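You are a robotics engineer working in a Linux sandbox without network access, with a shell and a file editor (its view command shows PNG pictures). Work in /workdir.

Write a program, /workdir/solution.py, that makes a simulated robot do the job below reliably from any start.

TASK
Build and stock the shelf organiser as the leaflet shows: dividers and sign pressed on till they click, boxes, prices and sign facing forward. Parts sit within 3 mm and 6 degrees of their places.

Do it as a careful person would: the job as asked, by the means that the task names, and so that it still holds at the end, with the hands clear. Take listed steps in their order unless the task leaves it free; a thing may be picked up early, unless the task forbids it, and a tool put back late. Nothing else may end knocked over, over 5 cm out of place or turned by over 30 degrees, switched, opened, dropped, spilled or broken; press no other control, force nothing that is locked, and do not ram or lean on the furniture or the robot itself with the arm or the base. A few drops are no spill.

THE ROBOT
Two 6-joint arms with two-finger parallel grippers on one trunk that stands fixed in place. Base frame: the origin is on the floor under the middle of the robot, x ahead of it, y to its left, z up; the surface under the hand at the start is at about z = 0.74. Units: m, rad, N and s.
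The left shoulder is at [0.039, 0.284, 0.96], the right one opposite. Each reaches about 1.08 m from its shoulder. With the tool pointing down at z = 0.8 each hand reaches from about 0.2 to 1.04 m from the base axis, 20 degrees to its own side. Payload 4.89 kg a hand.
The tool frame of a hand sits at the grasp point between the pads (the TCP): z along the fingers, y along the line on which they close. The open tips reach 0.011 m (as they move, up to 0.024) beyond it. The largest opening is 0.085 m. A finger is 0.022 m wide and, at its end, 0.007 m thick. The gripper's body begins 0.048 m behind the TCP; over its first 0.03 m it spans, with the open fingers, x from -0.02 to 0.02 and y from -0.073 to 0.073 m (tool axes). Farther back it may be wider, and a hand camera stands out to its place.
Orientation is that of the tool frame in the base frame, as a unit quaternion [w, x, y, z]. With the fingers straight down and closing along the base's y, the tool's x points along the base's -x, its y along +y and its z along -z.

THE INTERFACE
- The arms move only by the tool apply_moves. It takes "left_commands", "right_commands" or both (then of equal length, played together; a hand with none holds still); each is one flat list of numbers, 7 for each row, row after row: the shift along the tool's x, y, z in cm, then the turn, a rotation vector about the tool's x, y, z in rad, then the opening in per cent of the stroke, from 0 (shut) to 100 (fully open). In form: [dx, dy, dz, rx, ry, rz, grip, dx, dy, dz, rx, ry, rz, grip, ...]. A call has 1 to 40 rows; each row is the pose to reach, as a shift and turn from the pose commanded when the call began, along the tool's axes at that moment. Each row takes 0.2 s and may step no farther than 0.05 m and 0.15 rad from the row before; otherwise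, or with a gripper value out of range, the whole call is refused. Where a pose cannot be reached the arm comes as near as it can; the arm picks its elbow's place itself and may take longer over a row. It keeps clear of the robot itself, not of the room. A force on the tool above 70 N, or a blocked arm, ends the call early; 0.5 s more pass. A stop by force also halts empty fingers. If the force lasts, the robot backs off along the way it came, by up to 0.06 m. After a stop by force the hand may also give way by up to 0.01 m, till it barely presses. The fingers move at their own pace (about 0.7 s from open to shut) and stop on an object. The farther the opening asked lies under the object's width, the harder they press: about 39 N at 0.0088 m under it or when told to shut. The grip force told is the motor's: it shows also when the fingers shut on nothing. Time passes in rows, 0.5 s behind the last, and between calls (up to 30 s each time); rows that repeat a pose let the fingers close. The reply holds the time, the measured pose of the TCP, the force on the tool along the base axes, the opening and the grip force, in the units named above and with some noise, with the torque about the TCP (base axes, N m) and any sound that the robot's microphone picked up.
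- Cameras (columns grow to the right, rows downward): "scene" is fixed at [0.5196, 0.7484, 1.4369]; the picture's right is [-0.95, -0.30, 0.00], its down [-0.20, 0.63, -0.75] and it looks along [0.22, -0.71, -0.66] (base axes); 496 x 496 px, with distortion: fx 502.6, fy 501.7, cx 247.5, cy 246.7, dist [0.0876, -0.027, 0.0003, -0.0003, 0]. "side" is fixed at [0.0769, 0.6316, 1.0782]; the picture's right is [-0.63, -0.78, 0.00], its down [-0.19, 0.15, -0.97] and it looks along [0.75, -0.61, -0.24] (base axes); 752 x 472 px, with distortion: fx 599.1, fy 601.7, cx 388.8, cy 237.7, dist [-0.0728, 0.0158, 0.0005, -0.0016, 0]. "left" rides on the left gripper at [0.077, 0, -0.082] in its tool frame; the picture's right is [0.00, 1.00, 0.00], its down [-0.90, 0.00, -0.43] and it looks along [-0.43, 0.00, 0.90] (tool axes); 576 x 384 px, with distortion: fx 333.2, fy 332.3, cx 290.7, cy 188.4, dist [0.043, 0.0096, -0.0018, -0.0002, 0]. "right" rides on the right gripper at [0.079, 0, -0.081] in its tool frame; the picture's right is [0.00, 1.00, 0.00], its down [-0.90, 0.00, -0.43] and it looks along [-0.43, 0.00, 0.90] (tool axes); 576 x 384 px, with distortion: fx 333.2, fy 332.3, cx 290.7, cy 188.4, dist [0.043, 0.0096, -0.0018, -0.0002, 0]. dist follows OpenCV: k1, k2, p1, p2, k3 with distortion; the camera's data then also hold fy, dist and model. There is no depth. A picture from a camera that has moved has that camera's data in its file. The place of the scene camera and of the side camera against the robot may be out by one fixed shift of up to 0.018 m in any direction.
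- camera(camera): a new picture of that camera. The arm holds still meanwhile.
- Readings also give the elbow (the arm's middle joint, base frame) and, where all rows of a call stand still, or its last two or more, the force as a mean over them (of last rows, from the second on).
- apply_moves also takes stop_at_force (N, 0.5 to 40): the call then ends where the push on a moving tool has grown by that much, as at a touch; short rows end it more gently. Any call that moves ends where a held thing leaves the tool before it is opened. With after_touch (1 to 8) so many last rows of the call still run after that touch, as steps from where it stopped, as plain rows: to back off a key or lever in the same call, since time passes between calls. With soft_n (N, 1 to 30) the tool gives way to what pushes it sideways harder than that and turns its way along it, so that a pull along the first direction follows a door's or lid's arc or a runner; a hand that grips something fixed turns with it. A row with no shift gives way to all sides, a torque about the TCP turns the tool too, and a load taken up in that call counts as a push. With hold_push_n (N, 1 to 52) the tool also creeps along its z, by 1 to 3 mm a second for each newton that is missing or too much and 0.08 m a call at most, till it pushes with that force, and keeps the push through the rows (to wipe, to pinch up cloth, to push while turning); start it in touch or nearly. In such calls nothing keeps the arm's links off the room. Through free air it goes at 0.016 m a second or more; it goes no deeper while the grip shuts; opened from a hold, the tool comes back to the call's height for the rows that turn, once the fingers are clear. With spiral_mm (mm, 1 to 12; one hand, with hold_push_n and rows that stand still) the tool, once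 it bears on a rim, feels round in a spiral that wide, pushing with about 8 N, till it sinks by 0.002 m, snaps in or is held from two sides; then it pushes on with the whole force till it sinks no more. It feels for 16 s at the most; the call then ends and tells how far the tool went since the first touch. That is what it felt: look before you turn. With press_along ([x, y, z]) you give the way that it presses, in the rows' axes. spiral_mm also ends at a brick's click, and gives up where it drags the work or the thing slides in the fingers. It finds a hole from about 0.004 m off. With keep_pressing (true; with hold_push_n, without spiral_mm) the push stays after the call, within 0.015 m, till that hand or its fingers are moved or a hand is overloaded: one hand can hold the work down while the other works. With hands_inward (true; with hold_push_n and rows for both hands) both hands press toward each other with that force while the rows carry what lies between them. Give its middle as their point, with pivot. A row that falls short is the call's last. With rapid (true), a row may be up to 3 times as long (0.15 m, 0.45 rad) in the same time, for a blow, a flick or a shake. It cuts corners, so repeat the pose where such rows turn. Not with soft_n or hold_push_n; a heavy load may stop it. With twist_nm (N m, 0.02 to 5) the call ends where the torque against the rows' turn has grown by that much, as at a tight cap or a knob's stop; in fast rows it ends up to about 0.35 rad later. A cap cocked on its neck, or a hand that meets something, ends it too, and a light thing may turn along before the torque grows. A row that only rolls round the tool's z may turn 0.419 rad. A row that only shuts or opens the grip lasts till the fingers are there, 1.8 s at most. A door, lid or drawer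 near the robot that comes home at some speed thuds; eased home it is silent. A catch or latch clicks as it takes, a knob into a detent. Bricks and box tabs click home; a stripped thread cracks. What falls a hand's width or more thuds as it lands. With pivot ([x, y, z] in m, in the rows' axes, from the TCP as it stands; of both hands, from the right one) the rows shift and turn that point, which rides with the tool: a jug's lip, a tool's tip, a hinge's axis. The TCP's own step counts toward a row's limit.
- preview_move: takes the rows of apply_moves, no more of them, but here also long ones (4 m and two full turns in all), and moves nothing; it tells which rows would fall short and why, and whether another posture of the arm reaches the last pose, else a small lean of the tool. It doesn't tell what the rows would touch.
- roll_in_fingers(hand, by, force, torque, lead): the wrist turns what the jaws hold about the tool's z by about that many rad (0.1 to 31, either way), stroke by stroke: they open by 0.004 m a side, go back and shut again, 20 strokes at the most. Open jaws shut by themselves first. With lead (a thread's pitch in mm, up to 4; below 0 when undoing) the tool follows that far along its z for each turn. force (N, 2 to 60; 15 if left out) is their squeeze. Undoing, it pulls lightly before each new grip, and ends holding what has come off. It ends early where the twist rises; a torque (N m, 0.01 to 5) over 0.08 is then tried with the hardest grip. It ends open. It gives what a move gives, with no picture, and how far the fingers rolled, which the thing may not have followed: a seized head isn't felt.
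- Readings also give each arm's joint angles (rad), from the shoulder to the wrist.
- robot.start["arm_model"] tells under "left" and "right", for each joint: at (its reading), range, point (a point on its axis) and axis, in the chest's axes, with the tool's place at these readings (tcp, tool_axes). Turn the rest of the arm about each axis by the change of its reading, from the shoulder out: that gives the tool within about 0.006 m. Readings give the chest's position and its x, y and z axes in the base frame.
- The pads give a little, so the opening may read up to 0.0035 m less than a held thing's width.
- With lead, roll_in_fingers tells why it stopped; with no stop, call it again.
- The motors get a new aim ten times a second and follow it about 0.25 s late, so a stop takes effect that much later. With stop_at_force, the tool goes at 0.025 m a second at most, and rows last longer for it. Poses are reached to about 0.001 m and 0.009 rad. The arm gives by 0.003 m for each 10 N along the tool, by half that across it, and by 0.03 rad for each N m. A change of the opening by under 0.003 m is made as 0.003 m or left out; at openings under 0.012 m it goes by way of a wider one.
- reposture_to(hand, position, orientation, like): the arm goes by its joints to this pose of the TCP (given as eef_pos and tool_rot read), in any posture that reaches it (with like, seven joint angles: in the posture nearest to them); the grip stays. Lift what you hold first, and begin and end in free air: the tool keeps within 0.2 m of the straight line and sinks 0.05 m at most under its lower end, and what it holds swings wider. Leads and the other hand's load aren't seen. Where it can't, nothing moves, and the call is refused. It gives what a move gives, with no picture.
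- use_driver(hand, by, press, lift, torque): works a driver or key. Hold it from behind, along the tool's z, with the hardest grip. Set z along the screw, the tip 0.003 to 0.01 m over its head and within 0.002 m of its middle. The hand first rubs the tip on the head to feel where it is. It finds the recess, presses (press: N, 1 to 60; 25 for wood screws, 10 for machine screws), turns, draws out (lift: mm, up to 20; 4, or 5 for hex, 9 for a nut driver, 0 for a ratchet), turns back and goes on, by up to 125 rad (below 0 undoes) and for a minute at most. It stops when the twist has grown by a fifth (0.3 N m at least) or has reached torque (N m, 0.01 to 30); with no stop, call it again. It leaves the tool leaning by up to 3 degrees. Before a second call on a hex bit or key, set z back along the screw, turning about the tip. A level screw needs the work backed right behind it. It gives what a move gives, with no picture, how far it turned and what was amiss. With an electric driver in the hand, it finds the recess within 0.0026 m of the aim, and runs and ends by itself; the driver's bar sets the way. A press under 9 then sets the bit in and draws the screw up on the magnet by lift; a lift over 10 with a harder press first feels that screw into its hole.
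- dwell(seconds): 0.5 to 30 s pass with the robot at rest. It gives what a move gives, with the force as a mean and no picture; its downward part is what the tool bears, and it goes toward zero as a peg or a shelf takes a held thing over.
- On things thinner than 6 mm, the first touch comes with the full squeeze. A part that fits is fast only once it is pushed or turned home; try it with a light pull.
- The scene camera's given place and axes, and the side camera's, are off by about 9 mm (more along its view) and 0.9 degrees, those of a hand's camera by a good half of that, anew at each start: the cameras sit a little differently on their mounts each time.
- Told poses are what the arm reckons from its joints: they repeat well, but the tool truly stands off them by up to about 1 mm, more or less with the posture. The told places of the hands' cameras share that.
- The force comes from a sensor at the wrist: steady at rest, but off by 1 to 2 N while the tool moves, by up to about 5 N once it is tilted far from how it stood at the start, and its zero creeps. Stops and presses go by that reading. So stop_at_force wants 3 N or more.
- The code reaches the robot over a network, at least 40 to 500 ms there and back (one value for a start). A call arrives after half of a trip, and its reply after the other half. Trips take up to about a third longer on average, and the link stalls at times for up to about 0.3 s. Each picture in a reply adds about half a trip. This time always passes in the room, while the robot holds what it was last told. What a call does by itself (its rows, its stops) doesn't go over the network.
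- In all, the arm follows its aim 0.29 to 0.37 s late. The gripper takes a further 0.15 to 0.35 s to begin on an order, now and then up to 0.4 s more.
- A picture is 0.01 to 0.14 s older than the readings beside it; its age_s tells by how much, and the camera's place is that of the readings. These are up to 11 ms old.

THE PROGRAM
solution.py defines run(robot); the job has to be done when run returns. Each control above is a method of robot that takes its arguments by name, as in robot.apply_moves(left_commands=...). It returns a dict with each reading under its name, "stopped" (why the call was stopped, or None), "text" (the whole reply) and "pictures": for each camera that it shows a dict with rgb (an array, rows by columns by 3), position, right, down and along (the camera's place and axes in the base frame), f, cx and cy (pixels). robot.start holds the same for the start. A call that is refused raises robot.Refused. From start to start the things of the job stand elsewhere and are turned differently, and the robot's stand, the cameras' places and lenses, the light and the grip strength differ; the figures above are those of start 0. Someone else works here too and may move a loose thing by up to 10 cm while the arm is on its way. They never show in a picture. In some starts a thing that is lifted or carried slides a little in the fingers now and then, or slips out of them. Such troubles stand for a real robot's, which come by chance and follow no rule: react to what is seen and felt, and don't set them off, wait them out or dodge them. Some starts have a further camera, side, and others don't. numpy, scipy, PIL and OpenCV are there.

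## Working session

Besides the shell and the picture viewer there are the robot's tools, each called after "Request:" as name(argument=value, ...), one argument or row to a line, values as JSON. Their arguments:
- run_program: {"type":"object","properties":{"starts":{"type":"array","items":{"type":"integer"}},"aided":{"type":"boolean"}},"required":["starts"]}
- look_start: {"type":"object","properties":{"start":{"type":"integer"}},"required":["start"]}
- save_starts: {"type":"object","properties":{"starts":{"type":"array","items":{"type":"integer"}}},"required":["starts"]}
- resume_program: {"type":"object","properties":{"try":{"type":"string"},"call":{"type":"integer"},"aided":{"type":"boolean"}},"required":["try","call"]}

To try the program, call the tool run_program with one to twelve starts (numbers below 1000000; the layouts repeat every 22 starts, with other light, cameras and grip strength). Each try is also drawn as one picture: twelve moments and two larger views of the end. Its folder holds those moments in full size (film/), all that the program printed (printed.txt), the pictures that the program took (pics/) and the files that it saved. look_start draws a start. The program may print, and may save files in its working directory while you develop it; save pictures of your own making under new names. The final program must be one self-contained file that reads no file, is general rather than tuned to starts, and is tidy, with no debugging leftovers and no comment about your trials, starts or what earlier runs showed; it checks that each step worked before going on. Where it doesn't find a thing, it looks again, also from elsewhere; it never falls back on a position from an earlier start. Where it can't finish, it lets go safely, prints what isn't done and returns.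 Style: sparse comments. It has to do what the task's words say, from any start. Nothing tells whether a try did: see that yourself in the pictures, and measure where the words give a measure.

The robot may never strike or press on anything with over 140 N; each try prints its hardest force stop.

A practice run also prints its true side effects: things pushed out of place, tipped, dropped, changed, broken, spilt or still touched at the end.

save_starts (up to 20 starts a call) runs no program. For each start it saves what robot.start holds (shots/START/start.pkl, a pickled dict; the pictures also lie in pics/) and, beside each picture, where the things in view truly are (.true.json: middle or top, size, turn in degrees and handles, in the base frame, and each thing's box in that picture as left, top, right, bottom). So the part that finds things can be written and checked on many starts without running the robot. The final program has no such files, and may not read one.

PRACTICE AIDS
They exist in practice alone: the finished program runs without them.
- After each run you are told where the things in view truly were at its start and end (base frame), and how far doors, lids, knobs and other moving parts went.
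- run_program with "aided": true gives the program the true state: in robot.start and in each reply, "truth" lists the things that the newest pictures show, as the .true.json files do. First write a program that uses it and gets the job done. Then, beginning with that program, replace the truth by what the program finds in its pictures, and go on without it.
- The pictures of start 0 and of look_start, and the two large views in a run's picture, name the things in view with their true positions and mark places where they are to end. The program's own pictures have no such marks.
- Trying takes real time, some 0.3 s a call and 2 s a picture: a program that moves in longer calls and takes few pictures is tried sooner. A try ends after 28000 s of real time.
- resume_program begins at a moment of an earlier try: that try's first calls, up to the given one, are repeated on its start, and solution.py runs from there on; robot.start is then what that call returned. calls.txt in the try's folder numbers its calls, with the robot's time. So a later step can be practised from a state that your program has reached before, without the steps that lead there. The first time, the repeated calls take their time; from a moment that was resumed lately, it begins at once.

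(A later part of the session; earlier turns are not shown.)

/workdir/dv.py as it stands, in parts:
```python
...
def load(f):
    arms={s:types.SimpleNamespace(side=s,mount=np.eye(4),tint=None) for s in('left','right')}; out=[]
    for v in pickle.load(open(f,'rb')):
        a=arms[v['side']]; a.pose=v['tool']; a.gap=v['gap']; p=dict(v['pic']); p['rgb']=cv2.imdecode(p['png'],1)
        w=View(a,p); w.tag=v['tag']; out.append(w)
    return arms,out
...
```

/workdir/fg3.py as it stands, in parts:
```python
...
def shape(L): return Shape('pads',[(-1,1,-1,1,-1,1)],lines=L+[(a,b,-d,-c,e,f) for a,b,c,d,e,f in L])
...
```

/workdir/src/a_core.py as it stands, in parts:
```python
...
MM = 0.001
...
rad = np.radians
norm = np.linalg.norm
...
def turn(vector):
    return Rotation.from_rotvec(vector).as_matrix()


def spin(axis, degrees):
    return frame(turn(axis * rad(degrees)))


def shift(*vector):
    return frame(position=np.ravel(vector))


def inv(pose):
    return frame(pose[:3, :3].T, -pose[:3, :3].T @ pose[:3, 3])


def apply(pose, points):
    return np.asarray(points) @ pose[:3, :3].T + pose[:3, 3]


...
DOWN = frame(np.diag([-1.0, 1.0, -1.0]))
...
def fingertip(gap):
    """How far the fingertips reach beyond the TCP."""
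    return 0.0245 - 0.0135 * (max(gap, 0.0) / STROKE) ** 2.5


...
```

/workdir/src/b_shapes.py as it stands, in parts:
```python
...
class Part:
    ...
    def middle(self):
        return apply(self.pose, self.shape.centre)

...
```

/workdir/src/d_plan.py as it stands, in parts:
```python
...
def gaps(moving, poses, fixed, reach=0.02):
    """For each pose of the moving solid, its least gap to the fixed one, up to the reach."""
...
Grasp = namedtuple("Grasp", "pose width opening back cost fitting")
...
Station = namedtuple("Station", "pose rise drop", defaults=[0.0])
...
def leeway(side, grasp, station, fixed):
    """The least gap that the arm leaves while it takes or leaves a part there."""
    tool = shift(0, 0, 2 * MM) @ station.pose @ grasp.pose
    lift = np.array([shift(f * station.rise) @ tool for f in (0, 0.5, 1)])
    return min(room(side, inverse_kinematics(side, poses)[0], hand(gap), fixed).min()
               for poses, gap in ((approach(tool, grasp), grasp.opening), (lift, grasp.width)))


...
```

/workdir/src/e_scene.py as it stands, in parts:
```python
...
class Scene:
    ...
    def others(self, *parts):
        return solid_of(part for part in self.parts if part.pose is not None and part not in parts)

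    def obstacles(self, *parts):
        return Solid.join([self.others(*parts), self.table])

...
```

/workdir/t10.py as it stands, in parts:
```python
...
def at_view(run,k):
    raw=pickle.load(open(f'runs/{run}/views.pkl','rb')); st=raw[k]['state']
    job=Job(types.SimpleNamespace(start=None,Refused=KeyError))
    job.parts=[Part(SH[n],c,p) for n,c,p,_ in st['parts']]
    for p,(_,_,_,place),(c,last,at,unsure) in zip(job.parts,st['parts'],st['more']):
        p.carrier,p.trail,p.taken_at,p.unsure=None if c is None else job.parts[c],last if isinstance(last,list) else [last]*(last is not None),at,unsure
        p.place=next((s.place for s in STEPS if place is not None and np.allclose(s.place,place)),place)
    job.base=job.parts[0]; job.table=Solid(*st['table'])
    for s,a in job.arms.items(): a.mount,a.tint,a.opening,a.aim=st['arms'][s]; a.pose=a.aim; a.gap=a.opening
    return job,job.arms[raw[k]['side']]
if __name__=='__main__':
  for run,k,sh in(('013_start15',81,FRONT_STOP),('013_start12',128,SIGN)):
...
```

View /workdir/tmp/a.png

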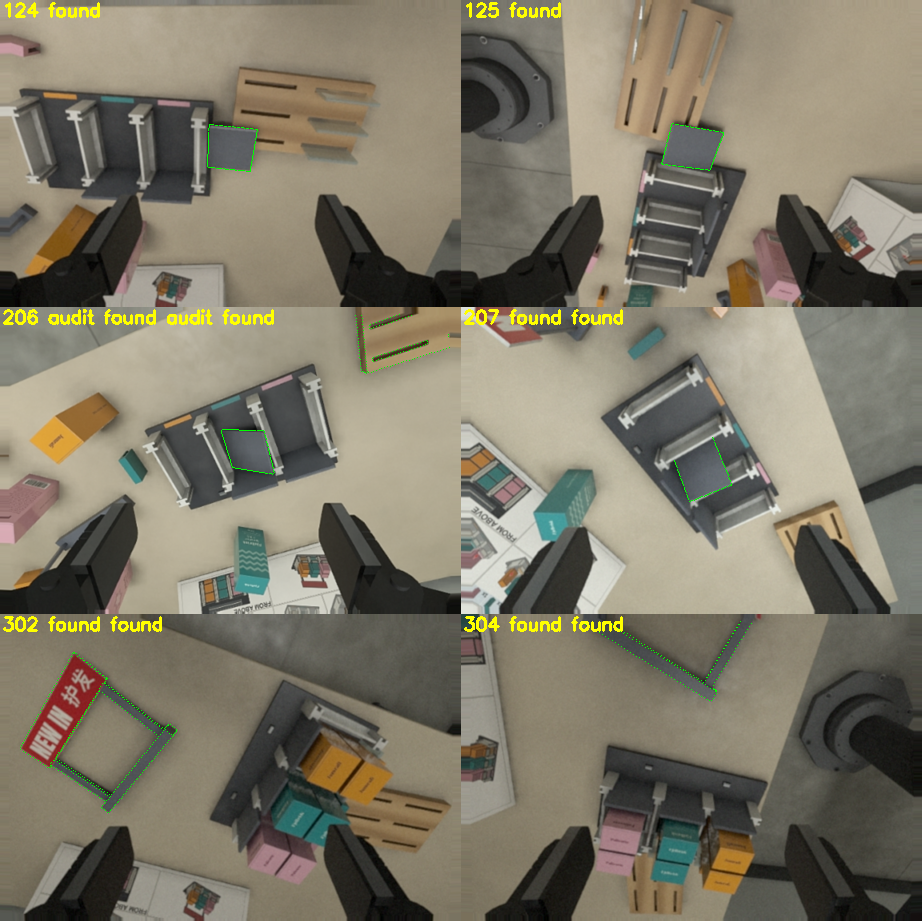

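```bash
cd /workdir; sed -i 's/a.mount,a.tint,a.opening,a.aim=st\[.arms.\]\[s\]; a.pose=a.aim;/a.mount,a.tint,a.opening,a.pose=st["arms"][s];/' t10.py; cat > t15.py <<'E'
from t10 import *
P=__builtins__.print
def lost_state(run,k):
    job,arm=at_view(run,k); raw=pickle.load(open(f'runs/{run}/views.pkl','rb'))
    f=[f for f in raw[k]['fits'] if f[0]=='found'][-1]; part=next(p for p in job.parts if p.pose is None and p.shape.name==f[1]); part.pose=f[3]; job.prepared=True
    return job,part
if __name__=='__main__':
  for run,k in(('020_start29',124),('020_start32',206),('020_start31',113)):
    job,part=lost_state(run,k); others=job.others(part)
    P(run,part.middle.round(3),'gap0',gaps(part.solid,np.array([shift(0,0,h*MM) for h in (0,3,6)]),others,.04).round(4))
    for l in (0.02,0.04): P(l,[(int(h),round(gaps(part.solid,np.array([shift(f*l*turn(rad(h)*Z)[:,0]+3*MM*Z) for f in np.linspace(0,1,9)]),others,.04).min()*1e3,1)) for h in range(0,360,20)].__repr__().replace('np.float64',''))
    skin=apply(part.pose,part.shape.skin); spot=skin[np.argmax(skin[:,2]-2*norm((skin-part.middle)[:,:2],axis=1))]
    touches=[Grasp(inv(part.pose)@shift(spot)@spin(Y,-lean)@spin(Z,yaw)@DOWN@shift(0,0,-fingertip(0)-lean*MM/5),0,0,0.04,lean/30,False) for lean in(0,20,40) for yaw in range(-90,91,30)]
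    P(spot.round(3),np.round([leeway('left',t,Station(part.pose,0*Z),job.obstacles(part))*1e3 for t in touches],1))
E
python3 t15.py; python3 lg.py "020_start32" 120 | grep -v '??\|slipped out\|!!' | grep -A8 '^s6 .722'; grep -h 'drag' runs/0*/log.txt | head -5; grep -c INJECTED runs/020*/log.txt
```

```text
020_start29 [0.806 0.259 0.763] gap0 [0.0014 0.0017 0.0017]
0.02 [(0, (1.7)), (20, (1.7)), (40, (1.7)), (60, (1.7)), (80, (1.7)), (100, (1.7)), (120, (1.6)), (140, (0.9)), (160, (0.7)), (180, (0.1)), (200, (-6.6)), (220, (-9.4)), (240, (-9.4)), (260, (-10.2)), (280, (-9.7)), (300, (-9.4)), (320, (-9.5)), (340, (-3.6))]
0.04 [(0, (1.7)), (20, (1.7)), (40, (1.7)), (60, (1.7)), (80, (1.7)), (100, (1.0)), (120, (-1.1)), (140, (-2.5)), (160, (-3.0)), (180, (-2.7)), (200, (-13.8)), (220, (-20.7)), (240, (-22.3)), (260, (-24.1)), (280, (-24.0)), (300, (-23.1)), (320, (-13.2)), (340, (-8.8))]
[0.807 0.259 0.765] [ 7.4  7.4  7.4  7.4  7.4  7.4  7.4  8.8  7.2  6.9  7.4  6.7  8.4  8.8  9.  -0.3 -1.   1.3  5.2  8.2  9. ]
020_start32 [0.821 0.096 0.78 ] gap0 [0.0002 0.0002 0.0002]
0.02 [(0, (-18.6)), (20, (-16.9)), (40, (-12.9)), (60, (-7.8)), (80, (-7.4)), (100, (-7.5)), (120, (-6.1)), (140, (-3.4)), (160, (0.2)), (180, (0.2)), (200, (-6.2)), (220, (-10.6)), (240, (-10.6)), (260, (-11.4)), (280, (-11.6)), (300, (-10.6)), (320, (-13.6)), (340, (-17.2))]
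0.04 [(0, (-38.6)), (20, (-35.1)), (40, (-27.2)), (60, (-19.4)), (80, (-19.7)), (100, (-19.9)), (120, (-17.1)), (140, (-11.4)), (160, (-10.3)), (180, (-2.3)), (200, (-10.5)), (220, (-15.6)), (240, (-21.3)), (260, (-23.8)), (280, (-23.6)), (300, (-20.7)), (320, (-28.6)), (340, (-35.8))]
[0.822 0.098 0.785] [ 6.7  2.1  7.2 18.1  8.1  2.2  6.7 16.2 13.8 13.3 18.  13.6 13.5 16.2  4.9  9.5  9.6 11.4  5.4  8.3  4.9]
020_start31 [ 0.779 -0.032  0.782] gap0 [0.0004 0.0017 0.0017]
0.02 [(0, (-14.5)), (20, (-9.4)), (40, (-3.1)), (60, (1.7)), (80, (-0.7)), (100, (-4.4)), (120, (-7.2)), (140, (-11.5)), (160, (-11.4)), (180, (-9.2)), (200, (-7.2)), (220, (-4.0)), (240, (-0.5)), (260, (-7.2)), (280, (-12.8)), (300, (-16.6)), (320, (-18.3)), (340, (-17.5))]
0.04 [(0, (-24.5)), (20, (-20.2)), (40, (-7.9)), (60, (1.7)), (80, (-0.7)), (100, (-4.4)), (120, (-10.4)), (140, (-19.2)), (160, (-24.1)), (180, (-24.0)), (200, (-20.8)), (220, (-14.3)), (240, (-5.4)), (260, (-9.4)), (280, (-18.6)), (300, (-25.0)), (320, (-25.6)), (340, (-24.7))]
[ 0.778 -0.031  0.787] [ 12.   10.7  15.   16.9  12.9  10.1  12.   -9.8  -6.1   3.7  11.2   8.9  -0.9  -9.8 -24.9 -21.9 -16.3  -7.8  -7.6 -12.5 -24.9]
s6 [722 1544s] found v206 v207 v208 back stop [0.821 0.096 0.781] [-0.01  0.77  0.63] 0.73
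s6 [731 1573s] found v206 v207 v208 v209 v210 v211 back stop [0.821 0.096 0.78 ] [-0.01  0.78  0.62] 0.78
s6 no back stop can be brought to its place; trying again
s6 [741 1610s] found v212 v213 v214 back stop [0.821 0.096 0.78 ] [-0.01  0.78  0.62] 0.79
s6 no back stop can be brought to its place; trying again
s6 [749 1639s] found v215 v216 v217 back stop [0.821 0.096 0.78 ] [-0.01  0.78  0.62] 0.81
s6 no back stop can be brought to its place; trying again
s6 [757 1668s] found v218 v219 v220 back stop [0.821 0.096 0.78 ] [-0.01  0.78  0.62] 0.83
s6 no back stop can be brought to its place; trying again
runs/020_start29/log.txt:6
runs/020_start30/log.txt:20
runs/020_start31/log.txt:6
runs/020_start32/log.txt:7
```

```bash
cd /workdir; ls; wc -l src/*.py
```

```text
build.py
cal.py
cal2.py
cal3.py
cal4.py
cal5.py
col.py
crop.py
dv.py
ed.py
fg.py
fg2.py
fg3.py
geo.py
lay.py
lg.py
lib0.py
m1.py
m2.py
m3.py
m4.py
meas.py
mont.py
pics
runs
shots
showv.py
solution.py
src
src_011
src_013
src_016
st.py
start0
sv.py
t1.py
t10.py
t11.py
t12.py
t13.py
t14.py
t15.py
t2.py
t3.py
t4.py
t5.py
t6.py
t7.py
t8.py
t9.py
t_kin.py
tmp
topv.py
   233 src/a_core.py
   216 src/b_shapes.py
   527 src/c_vision.py
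   269 src/d_plan.py
   316 src/e_scene.py
   482 src/f_job.py
   127 src/z_dev.py
  2170 total
```

```bash
cd /workdir; cat src/f_job.py
```

```text
# ---------------------------------------------------------------- handling parts

class Handler(Scene):
    def station_of(self, part):
        """Where the part is, and how far it has to rise to come free."""
        heights = np.array([15, 26, 40, 60, 90]) * MM
        free = gaps(part.solid, np.array([shift(0, 0, height) for height in heights]), self.others(part), 3 * MM)
        return Station(part.pose, heights[np.round(free, 3).argmax()] * Z)

    def confirm(self, part, view):
        """Fits a resting part to the picture, or forgets it if it is not there."""
        others = self.others(part)
        if part.shape in STOPS and abs(part.pose[2, 2]) > 0.99:
            reaches = [np.r_[1.5 * MM, mm * MM, 0, rad([3, 0, 1.5])] for mm in (2, 6)]
            score, seen = best_fit(part, [view], others, reaches, part.pose)
        else:
            score, seen = best_fit(part, [view], others, [sliding(3, 3), sliding(9, 7)])
            score *= part.shape in STOPS or min(1, hue(seen, [view], others) / 0.12)
        note("seen", seen, view, part.pose, None, part, score)
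        if score < 0.45:
            for missing in filter(None, (part.carrier, part)):
                missing.forget()
            raise Trouble(f"the {part} is not where it was")
        self.put(part, seen.pose)

    def close_on(self, arm, part, grasp):
        backed = grasp.pose @ shift(0, 0, -grasp.back)
        self.travel(arm, part.pose @ backed)
        arm.grip(grasp.opening)
        self.confirm(part, self.snap(arm))
        tool = part.pose @ grasp.pose
        arm.slide(tool @ shift(0, 0, 0.015 - grasp.back), rest=1)
        struck = arm.slide(tool, rest=1, stop_at_force=6)
        if not struck:
            arm.grip(grasp.width - 4 * MM if part.shape is BOX else 0)
            note("grip", arm.gap, grasp.width)
        if struck or abs(arm.gap - grasp.width) > 2.5 * MM:
            self.release(arm, grasp)
            part.forget()
            raise Trouble(f"the fingers {'struck' if struck else 'missed'} the {part}")

    def take(self, arm, part, grasp):
        self.close_on(arm, part, grasp)
        arm.held, arm.hold, arm.grasp, arm.source = part, inv(grasp.pose), grasp, self.station_of(part)
        part.carrier, part.trail, part.taken_at = None, [], part.pose[:3, 3]
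        arm.slide(shift(arm.source.rise) @ arm.pose, step=0.008)

    def release(self, arm, grasp):
        arm.held = None
        arm.grip(grasp.opening)
        arm.slide(arm.pose @ shift(0, 0, -grasp.back), rest=1)

    def side_view(self, arm, tools):
        """The other hand's picture of the held part, from about the line on which the fingers close."""
        part, hands = arm.held, body(arm.side, arm.pose, arm.gap)
        points = apply(part.pose, part.shape.hull.grown(MM).corners()[0])
        others = Solid.join([self.others(part), hands])
        target = (part.middle + np.r_[part.middle[:2], TABLE]) / 2

        def merit(eye):
            sight = eye - part.middle
            square = (sight @ arm.pose[:3, 1] / norm(sight)) ** 2
            return (1 - others.hides(points, eye).mean()) ** 2 * (0.1 + square) / max(norm(sight), 4 * part.shape.radius)

        reserved = Solid.join([body(arm.side, tool, arm.grasp.opening).grown(0.02) for tool in tools])
        return self.look(target, merit, busy=arm, reserved=reserved)

    def inspect_hold(self, arm, views):
        """Finds how the part sits in the fingers; it may have slid or swung about the pads."""
        part = arm.held
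        others = Solid.join([self.others(part), hand(arm.gap).at(arm.pose)])
        pads = arm.pose @ shift(0, 0, fingertip(arm.gap) - 0.01)
        reaches = [np.r_[mm * MM, 2 * MM, mm * MM, rad([0.5, degrees, 0.5])] for mm, degrees in ((2, 1), (6, 6), (15, 20))]
        score, seen = best_fit(part.at(arm.pose @ arm.hold), views, others, reaches, pads)
        note("hold", seen, views, arm.pose @ arm.hold, arm.pose, part, score)
        if score > 0.35:
            part.pose = seen.pose
        arm.hold = inv(arm.pose) @ part.pose
        return score

    def set_down(self, arm, station):
        part = arm.held
        self.travel(arm, shift(station.rise) @ station.pose @ inv(arm.hold))
        self.inspect_hold(arm, [self.snap(arm)])
        tool = station.pose @ inv(arm.hold)
        arm.slide(shift(station.rise) @ tool)
        arm.slide(shift(0, 0, -8 * MM) @ tool, step=0.003, rest=1, stop_at_force=4)
        note("down", (arm.pose - tool)[:3, 3] / MM)
        self.release(arm, arm.grasp)
        part.pose = station.pose
        view = self.snap(arm)
        self.confirm(part, view)
        if part.unsure:
            self.face(part, [view])

    def align(self, arm, place):
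        """Measures the held part against the base with both cameras."""
        goal = self.base.pose @ place
        tool = goal @ inv(arm.hold)
        views = [self.snap(arm), self.side_view(arm, [arm.pose, tool, tool @ shift(0, 0, -arm.grasp.back)])]
        arm.play([arm.pose])
        views = self.anchored(views, goal[:3, 3], arm)
        if not views:
            self.base.forget()
            raise Trouble("the base is not where it was")
        if self.inspect_hold(arm, views) < 0.4:
            raise Trouble(f"the {arm.held} cannot be made out in the fingers")

    def lower(self, arm, tool, rise):
        """Lowers the held part from above its place till it touches; tells how much is missing."""
        above, close = shift(0, 0, rise[2]) @ tool, shift(0, 0, 5 * MM) @ tool
        arm.hindered = touched = False
        arm.slide(above, step=0.004, rest=1)
        arm.settle(above)
        if arm.held.shape in (BOX, CLIP):
            touched = arm.slide(close, step=0.004, rest=1, stop_at_force=6)
            if not touched:
                arm.settle(close)
        if not touched:
            arm.slide(shift(0, 0, tool[2, 3] - arm.pose[2, 3] - 3 * MM) @ arm.pose, step=0.004, rest=1, stop_at_force=6)
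        note("lower", arm.hindered, (arm.pose - tool)[:3, 3] / MM)
        return arm.pose[2, 3] - tool[2, 3]

    def click(self, arm):
        """Presses the held part ever harder; tells whether it clicked."""
        for force in (25, 40, 52):
            if "snap" not in arm.heard:
                arm.press(force)
                note("press", force, arm.heard)
        arm.slide(shift(0, 0, 0.7 * MM) @ arm.pose)
        return "snap" in arm.heard

    def enter(self, part, step):
        part.carrier, part.place, part.pose = self.base, step.place, self.base.pose @ step.place

    def mount(self, arm, station, step):
        part, place = arm.held, inv(self.base.pose) @ station.pose
        self.travel(arm, shift(station.rise) @ station.pose @ inv(arm.hold))
        for attempt in range(3):
            self.align(arm, place)
            tool = self.base.pose @ place @ inv(arm.hold)
            arm.heard = ""
            missing = self.lower(arm, tool, station.rise)
            if arm.hindered:
                self.park(self.partner(arm))
                missing = self.lower(arm, tool, station.rise)
            if missing > 4.5 * MM and attempt and part.shape is not BOX:
                arm.press(8, spiral_mm=3)
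                missing = arm.pose[2, 3] - tool[2, 3]
                note("spiral", (arm.pose - tool)[:3, 3] / MM)
            self.loosened |= "pop" in arm.heard
            if missing < 6 * MM and self.click(arm) if part.shape in CLICKING else missing < 4.5 * MM:
                break
            arm.slide(shift(0, 0, tool[2, 3] + station.rise[2] - arm.pose[2, 3]) @ arm.pose, step=0.006, rest=1)
        else:
            raise Trouble(f"the {part} does not go home")
        self.enter(part, step)
        self.release(arm, arm.grasp)
        if part.shape not in CLICKING:
            self.check(part, self.anchored([self.snap(arm), self.snap(self.partner(arm))], part.middle, arm), station.drop)

    def check(self, part, views, drop=0.0):
        """Measures a mounted part against its place; one that is off counts as loose again."""
        others = self.others(part)

        def merit(eye):
            return (1 - others.hides(apply(part.pose, part.shape.edges[::7]), eye).mean()) ** 2 / norm(eye - part.middle)

        for again in range(4):
            seen = part.at(shift(0, 0, drop / 2) @ part.pose)
            fit(seen, views, others, np.r_[4 * MM, 4 * MM, 4 * MM + drop / 2, 0, 0, rad(3)])
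            score = support(seen, views, others)
            note("done", seen, views, part.pose, None, part, score)
            good = seen.sits_at(part.pose, TOLERANCE if part.shape in STOPS else part.slack)
            if score > 0.5 and len(views) > (1 if good else 2) or again == 3:
                break
            views = views + self.anchored([self.look(part.middle, merit, views)], part.middle)
        if score < 0.4:
            part.forget()
        elif not good:
            part.carrier, part.pose, part.slack = None, seen.pose, min(part.slack + 0.3 * MM, TOLERANCE)
        if part.carrier is None:
            print(f"the {part} is not in its place; trying again")

    def drag(self, part):
        """Draws a part that no grasp suits toward free space, with the shut fingers on its top."""
        others, skin = self.others(part), apply(part.pose, part.shape.skin)
        spot = skin[np.argmax(skin[:, 2] - 2 * norm((skin - part.middle)[:, :2], axis=1))]
        touches = [Grasp(inv(part.pose) @ shift(spot) @ spin(Y, -lean) @ spin(Z, yaw) @ DOWN @ shift(0, 0, -fingertip(0) - lean * MM / 5),
                         0, 0, 0.04, lean / 30, False) for lean in (0, 20, 40) for yaw in range(-90, 91, 30)]
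        options = []
        for length, heading in itertools.product((0.02, 0.04, 0.07, 0.1), rad(np.arange(0, 360, 20))):
            vector = length * turn(heading * Z)[:, 0]
            free = gaps(part.solid, np.array([shift(f * vector + 3 * MM * Z) for f in np.linspace(0, 1, 9)]), others, 0.04)
            if free.min() > min(free[0], 0) - MM and self.table.grown(-0.05 * (X + Y)).distance(
                    np.r_[(part.middle + vector)[:2], TABLE][None]) == 0:
                options.append((free[-1] - 0.1 * (length + vector[0]) + self.chance.uniform(0, 0.008), vector))
        for _, vector in sorted(options, key=lambda option: -option[0]):
            for side, touch in self.sliding_grasps(part, touches, vector, self.obstacles(part))[:1]:
                arm, tool = self.arms[side], part.pose @ touch.pose
                self.travel(arm, tool @ shift(0, 0, -touch.back))
                arm.grip(0)
                arm.slide(shift(0, 0, 0.012) @ tool)
                part.forget()
                if arm.slide(shift(0, 0, -0.008) @ tool, step=0.003, rest=1, stop_at_force=3):
                    arm.slide(shift(vector) @ arm.pose, step=0.004, hold_push_n=5, press_along=(-tool[2, :3]).tolist())
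                    part.trail = [shift(vector) @ part.trail[-1]]
                note("drag", vector / MM, (arm.pose - tool)[:3, 3] / MM)
                arm.slide(shift(0, 0, 0.04) @ arm.pose)
                return True
        return False

    def sliding_grasps(self, part, grasps, vector, fixed):
        """The hands and grasps that can slide the part along the vector, the easiest first."""
        stations = [Station(shift(f * vector) @ part.pose, 0 * Z) for f in (0, 0.5, 1)]
        found = [(cost + grasp.cost, side, grasp) for side in SIDES if grasps
                 for grasp, cost in zip(grasps, station_costs(side, grasps, stations).max(1)) if np.isfinite(cost)]
        return [(side, grasp) for _, side, grasp in sorted(found, key=lambda entry: entry[0])
                if min(leeway(side, grasp, station, fixed) for station in stations) > 4 * MM]


# ---------------------------------------------------------------- the job

# Steps that begin a new round of stocking, before which the earlier ones are inspected.
ROUNDS = STEPS[13::3]


def goals(step, base):
    return [Station(base @ step.place @ alike, base[:3, :3] @ step.rise) for alike in step.shape.alike]


class Job(Handler):
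    def loose(self, *shapes):
        return [part for part in self.all(*shapes) if part.carrier is not self.base and part.pose is not None]

    def stock(self, *shapes):
        return [part for part in self.riders(self.base) if part.shape in shapes]

    def pending(self):
        return [step for step in STEPS if not any(part.place is step.place for part in self.riders(self.base))]

    def difficulty(self, shifts):
        """The strain of each step for each shift of the base."""
        rows, built = [], [self.base.solid]
        for step in STEPS:
            pose, steepest = self.base.pose @ step.place, np.cos(rad(50 if step.shape is SIGN else 35))
            grasps = [grasp for grasp in GRASPS[step.shape] if grasp.fitting and -grasp.pose[2, 2] > steepest and gaps(
                hand(grasp.opening), approach(pose @ grasp.pose, grasp), Solid.join(built)).min() > 2 * MM]
            stations = [goal for vector in shifts for goal in goals(step, shift(vector + 0.012 * X) @ self.base.pose)[:2]]
            parts = [part for part in self.loose(step.shape) if part.colour == step.colour]
            costs = []
            for side in SIDES:
                cost = station_costs(side, grasps, stations) + np.array([[grasp.cost] for grasp in grasps])
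                if step.shape in STOPS:
                    cost[[not all(self.can_take(side, grasp, part) for part in parts) for grasp in grasps]] = np.inf
                elif step.shape is DIVIDER and not any(part.middle[1] * (1 if side == "left" else -1) > 0 for part in parts):
                    cost += 2
                costs.append(cost.reshape(len(grasps), len(shifts), -1).min((0, 2)))
            rows.append(np.min(costs, 0))
            built.append(step.shape.solid.at(pose))
        return np.array(rows)

    def can_take(self, side, grasp, part):
        station = self.station_of(part)
        return (np.isfinite(station_costs(side, [grasp], [station])[0, 0])
                and leeway(side, grasp, station, self.obstacles(part, *self.loose(*MOVABLE))) > 2 * MM)

    def pull_grasps(self, vector, fixed):
        """The ways to draw the base along by a stud that lies in line with its middle, the easiest first."""
        way, grasps = self.base.pose[:3, :3].T @ vector / norm(vector), []
        for grasp in GRASPS[BASE]:
            stud = apply(grasp.pose, fingertip(grasp.width) * Z)
            lever = abs(np.cross(stud, way)[2])
            if lever < 0.025 and stud @ way > 0:
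                grasps.append(grasp._replace(cost=grasp.cost + 40 * lever))
        return self.sliding_grasps(self.base, grasps, vector, fixed)

    def bring_base(self):
        """Slides the base nearer if some of the places lie beyond easy reach; tells whether it did."""
        shifts = np.array([(0, 0, 0)] + [(x, y, 0) for x in np.arange(-0.2, 0.001, 0.02)
                                         for y in np.arange(-0.2, 0.201, 0.02) if np.hypot(x, y) > 0.015])
        strains = np.minimum(self.difficulty(shifts), 30)
        costs = strains.sum(0) / 4 + 2 * np.maximum(strains.max(0), 2.2) + 10 * norm(shifts, axis=1)
        note("difficulty", strains[:, 0])
        if strains[:, 0].max() < 3.2:
            return False
        movable, options = self.loose(*MOVABLE), []
        fixed = self.others(self.base, *movable)
        for vector, cost in zip(shifts[1:], costs[1:]):
            path = np.array([shift(f * vector) @ self.base.pose for f in np.linspace(0.15, 1, 7)])
            corners = self.table.local(apply(path[-1], BASE.vertices))[0]
            if cost < costs[0] - 1 and (abs(corners) < self.table.half[0] + 0.01)[:, :2].all() \
                    and gaps(BASE.solid, path, fixed).min() > 8 * MM:
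                blockers = [part for part in movable if gaps(BASE.solid, path, part.solid).min() < 8 * MM]
                options.append((cost + 1.2 * len(blockers), vector, path, blockers))
        for _, vector, path, blockers in sorted(options, key=lambda option: option[0]):
            for side, grasp in self.pull_grasps(vector, self.obstacles(self.base, *blockers))[:1]:
                note("pull", vector * 1000, [str(part) for part in blockers], side)
                reserved = Solid.join([BASE.solid.at(pose) for pose in path])
                if all(self.clear_away(part, reserved) for part in blockers):
                    self.pull(self.arms[side], grasp, vector)
                    return True
        return False

    def pull(self, arm, grasp, vector):
        self.close_on(arm, self.base, grasp)
        start = arm.pose
        arm.slide(shift(vector) @ arm.pose, step=0.008, rest=1)
        note("pulled", (arm.pose - start)[:3, 3] / MM)
        self.put(self.base, shift(*(arm.pose - start)[:2, 3], 0) @ self.base.pose)
        self.base.trail = []
        self.base.forget()
        self.release(arm, grasp)

    def route_for(self, part, ends, final, ignored=()):
        spots = free_spots(part, self.table, self.others(part)) if final and part.carrier is None else []
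        return ends and plan(part.shape, self.station_of(part), spots, ends, self.obstacles(part, *ignored), final, self.shunned)

    def make_room(self, part, ends, final, depth):
        """Clears away a part that keeps the hand from this one; tells whether it did."""
        movable = [other for other in self.loose(*MOVABLE) + self.stock(BOX) * (part.shape is CLIP) if other is not part]
        for ignored in [[other] for other in movable if norm(other.middle - part.middle) < 0.3] + [movable]:
            legs = self.route_for(part, ends, final, ignored) or []
            stations = [self.station_of(part)] + [leg.station for leg in legs]
            uses = [(leg.side, leg.grasp, station) for k, leg in enumerate(legs) for station in stations[k:k + 2]]
            reserved = Solid.join([body(side, station.pose @ grasp.pose, grasp.opening) for side, grasp, station in uses])
            if any(self.clear_away(other, reserved, depth - 1) for other in ignored
                   if any(leeway(*use, other.solid) < 2 * MM for use in uses)):
                return True
        return False

    def clear_away(self, part, reserved, depth=2):
        """Puts a part elsewhere, out of the reserved space; tells whether that could be done."""
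        for _ in range(4):
            spots = free_spots(part, self.table, Solid.join([self.others(part), reserved]))
            legs = self.route_for(part, spots, False)
            if legs:
                self.carry(part, legs[0])
                return True
            if not (depth and self.make_room(part, spots, False, depth)):
                break
        return False

    def fetch_far(self):
        """Brings round the parts that the built organiser would bar the hands from."""
        built = Solid.join([step.shape.solid.at(self.base.pose @ step.place) for step in STEPS[:-1]])
        fixed = Solid.join([built, self.obstacles(*self.loose(*MOVABLE))])
        for part in self.loose(BOX, CLIP, SIGN):
            spots = free_spots(part, self.table, self.others(part), 8)
            if spots and not plan(part.shape, self.station_of(part), [], spots, fixed, False):
                self.clear_away(part, Solid.join([self.base.solid.grown(0.02), part.solid.grown(0.05)]))

    def carry(self, part, leg, step=None):
        """Takes the part to the leg's station, which is its place if the step is given."""
        arm = self.arms[leg.side]
        note("leg", part, [leg])
        self.shunned.append((leg.side, leg.grasp))
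        self.take(arm, part, leg.grasp)
        self.mount(arm, leg.station, step) if step else self.set_down(arm, leg.station)
        self.shunned.pop()

    def ends_for(self, part, step):
        """The stations at which the part may be let go for the step."""
        ends, here = goals(step, self.base.pose), self.station_of(part)
        if norm(part.middle - part.at(ends[0].pose).middle) < 0.012:
            return [end._replace(rise=here.rise) for end in ends]
        if part.shape in STOPS:
            ends += [Station(shift(0, 0, drop) @ end.pose, end.rise - drop * Z, drop) for end in ends for drop in (0.02, 0.035)]
        return ends

    def advance(self, step):
        """Brings a part one leg nearer to the step's place."""
        place = step.shape.solid.at(self.base.pose @ step.place)
        parts = sorted((part for part in self.loose(step.shape) if part.colour == step.colour),
                       key=lambda part: (part.carrier is not None, norm(part.middle - place.centre[0])))
        for part in self.loose(*MOVABLE, *STOPS):
            if part is not parts[0] and gaps(part.solid, np.array([UPRIGHT, shift(0, 0, -0.04)]), place).min() < -MM:
                if self.clear_away(part, NOTHING) or self.drag(part):
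                    return
        for part in parts:
            if part.unsure and part.turnings < 3:
                part.turnings += 1
                if self.clear_away(part, part.solid.grown(0.03)):
                    return
            legs = self.route_for(part, self.ends_for(part, step), True)
            if legs:
                return self.carry(part, legs[0], step if len(legs) == 1 else None)
            if part.shape not in CLICKING and any(part.sits_at(end.pose, TOLERANCE) for end in goals(step, self.base.pose)):
                part.slack = TOLERANCE
                return self.enter(part, step)
        if not (any(self.make_room(part, self.ends_for(part, step), True, 2) for part in parts) or self.drag(parts[0])):
            parts[0].forget()
            raise Trouble(f"no {parts[0]} can be brought to its place")

    def press_dividers(self):
        """Presses the dividers home again after one of them has been heard to come off."""
        for part in self.stock(DIVIDER):
            grasps = [grasp for grasp in GRASPS[DIVIDER] if grasp.fitting]
            for side, grasp in self.sliding_grasps(part, grasps, 0 * Z, self.obstacles(part))[:1]:
                self.close_on(self.arms[side], part, grasp)
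                self.arms[side].heard = ""
                self.click(self.arms[side])
                self.release(self.arms[side], grasp)
        self.loosened = False

    def inspect(self):
        """Checks the mounted price clips and boxes once more, from all round."""
        views = []
        for _ in range(4):
            views += filter(None, [self.look(self.base.middle + 0.06 * Z, lambda eye: eye[2] > TABLE + 0.3, views)])
        views = self.anchored(views, self.base.middle)
        for part in self.stock(CLIP, BOX):
            self.check(part, views)
            if part.carrier:
                part.slack = TOLERANCE

    def recover(self):
        """Empties the hands and finds what has gone missing."""
        for arm in self.arms.values():
            if arm.held:
                self.set_down(arm, arm.source)
        for _ in self.parts:
            for part in [part for part in self.parts if part.pose is None and part.carrier is None][:1]:
                self.find(part)

    def proceed(self):
        """Does the next thing; tells whether the job is done."""
        self.recover()
        steps = self.pending()
        if not self.prepared:
            if not self.bring_base():
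                self.fetch_far()
                self.prepared = True
        elif self.loosened:
            self.press_dividers()
        elif not steps or steps[0] in ROUNDS and any(part.slack < TOLERANCE for part in self.stock(CLIP, BOX)):
            self.inspect()
            return not steps and not self.pending()
        else:
            self.advance(steps[0])
        return False

    def work(self):
        fewest, patience = np.inf, 0
        while True:
            if len(self.pending()) < fewest:
                fewest, patience, self.shunned = len(self.pending()), 30, []
            if patience <= 0:
                raise Trouble("there is no more headway")
            patience -= 1
            try:
                if self.proceed():
                    return
            except (Trouble, self.robot.Refused) as trouble:
                print(f"{trouble}; trying again")
                patience -= 1

    def withdraw(self):
        """Lets go of what is still held, on whatever lies beneath, and takes the hands away."""
        for arm in self.arms.values():
            with suppress(Trouble, self.robot.Refused):
                if arm.held:
                    arm.slide(shift(0, 0, TABLE - arm.pose[2, 3]) @ arm.pose, step=0.004, stop_at_force=4)
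                    self.release(arm, arm.grasp)
                self.lift_clear(arm)
        with suppress(Trouble, self.robot.Refused):
            self.travel(self.arms["left"], PARKED)


def run(robot):
    job = Job(robot)
    try:
        job.survey()
        job.work()
        print("The organiser is built and stocked.")
    except (Trouble, robot.Refused) as trouble:
        print(f"Stopped: {trouble}.")
        print("Not in place:", ", ".join(str(Part(step.shape, step.colour)) for step in job.pending()) or "nothing known")
    finally:
        job.withdraw()
```

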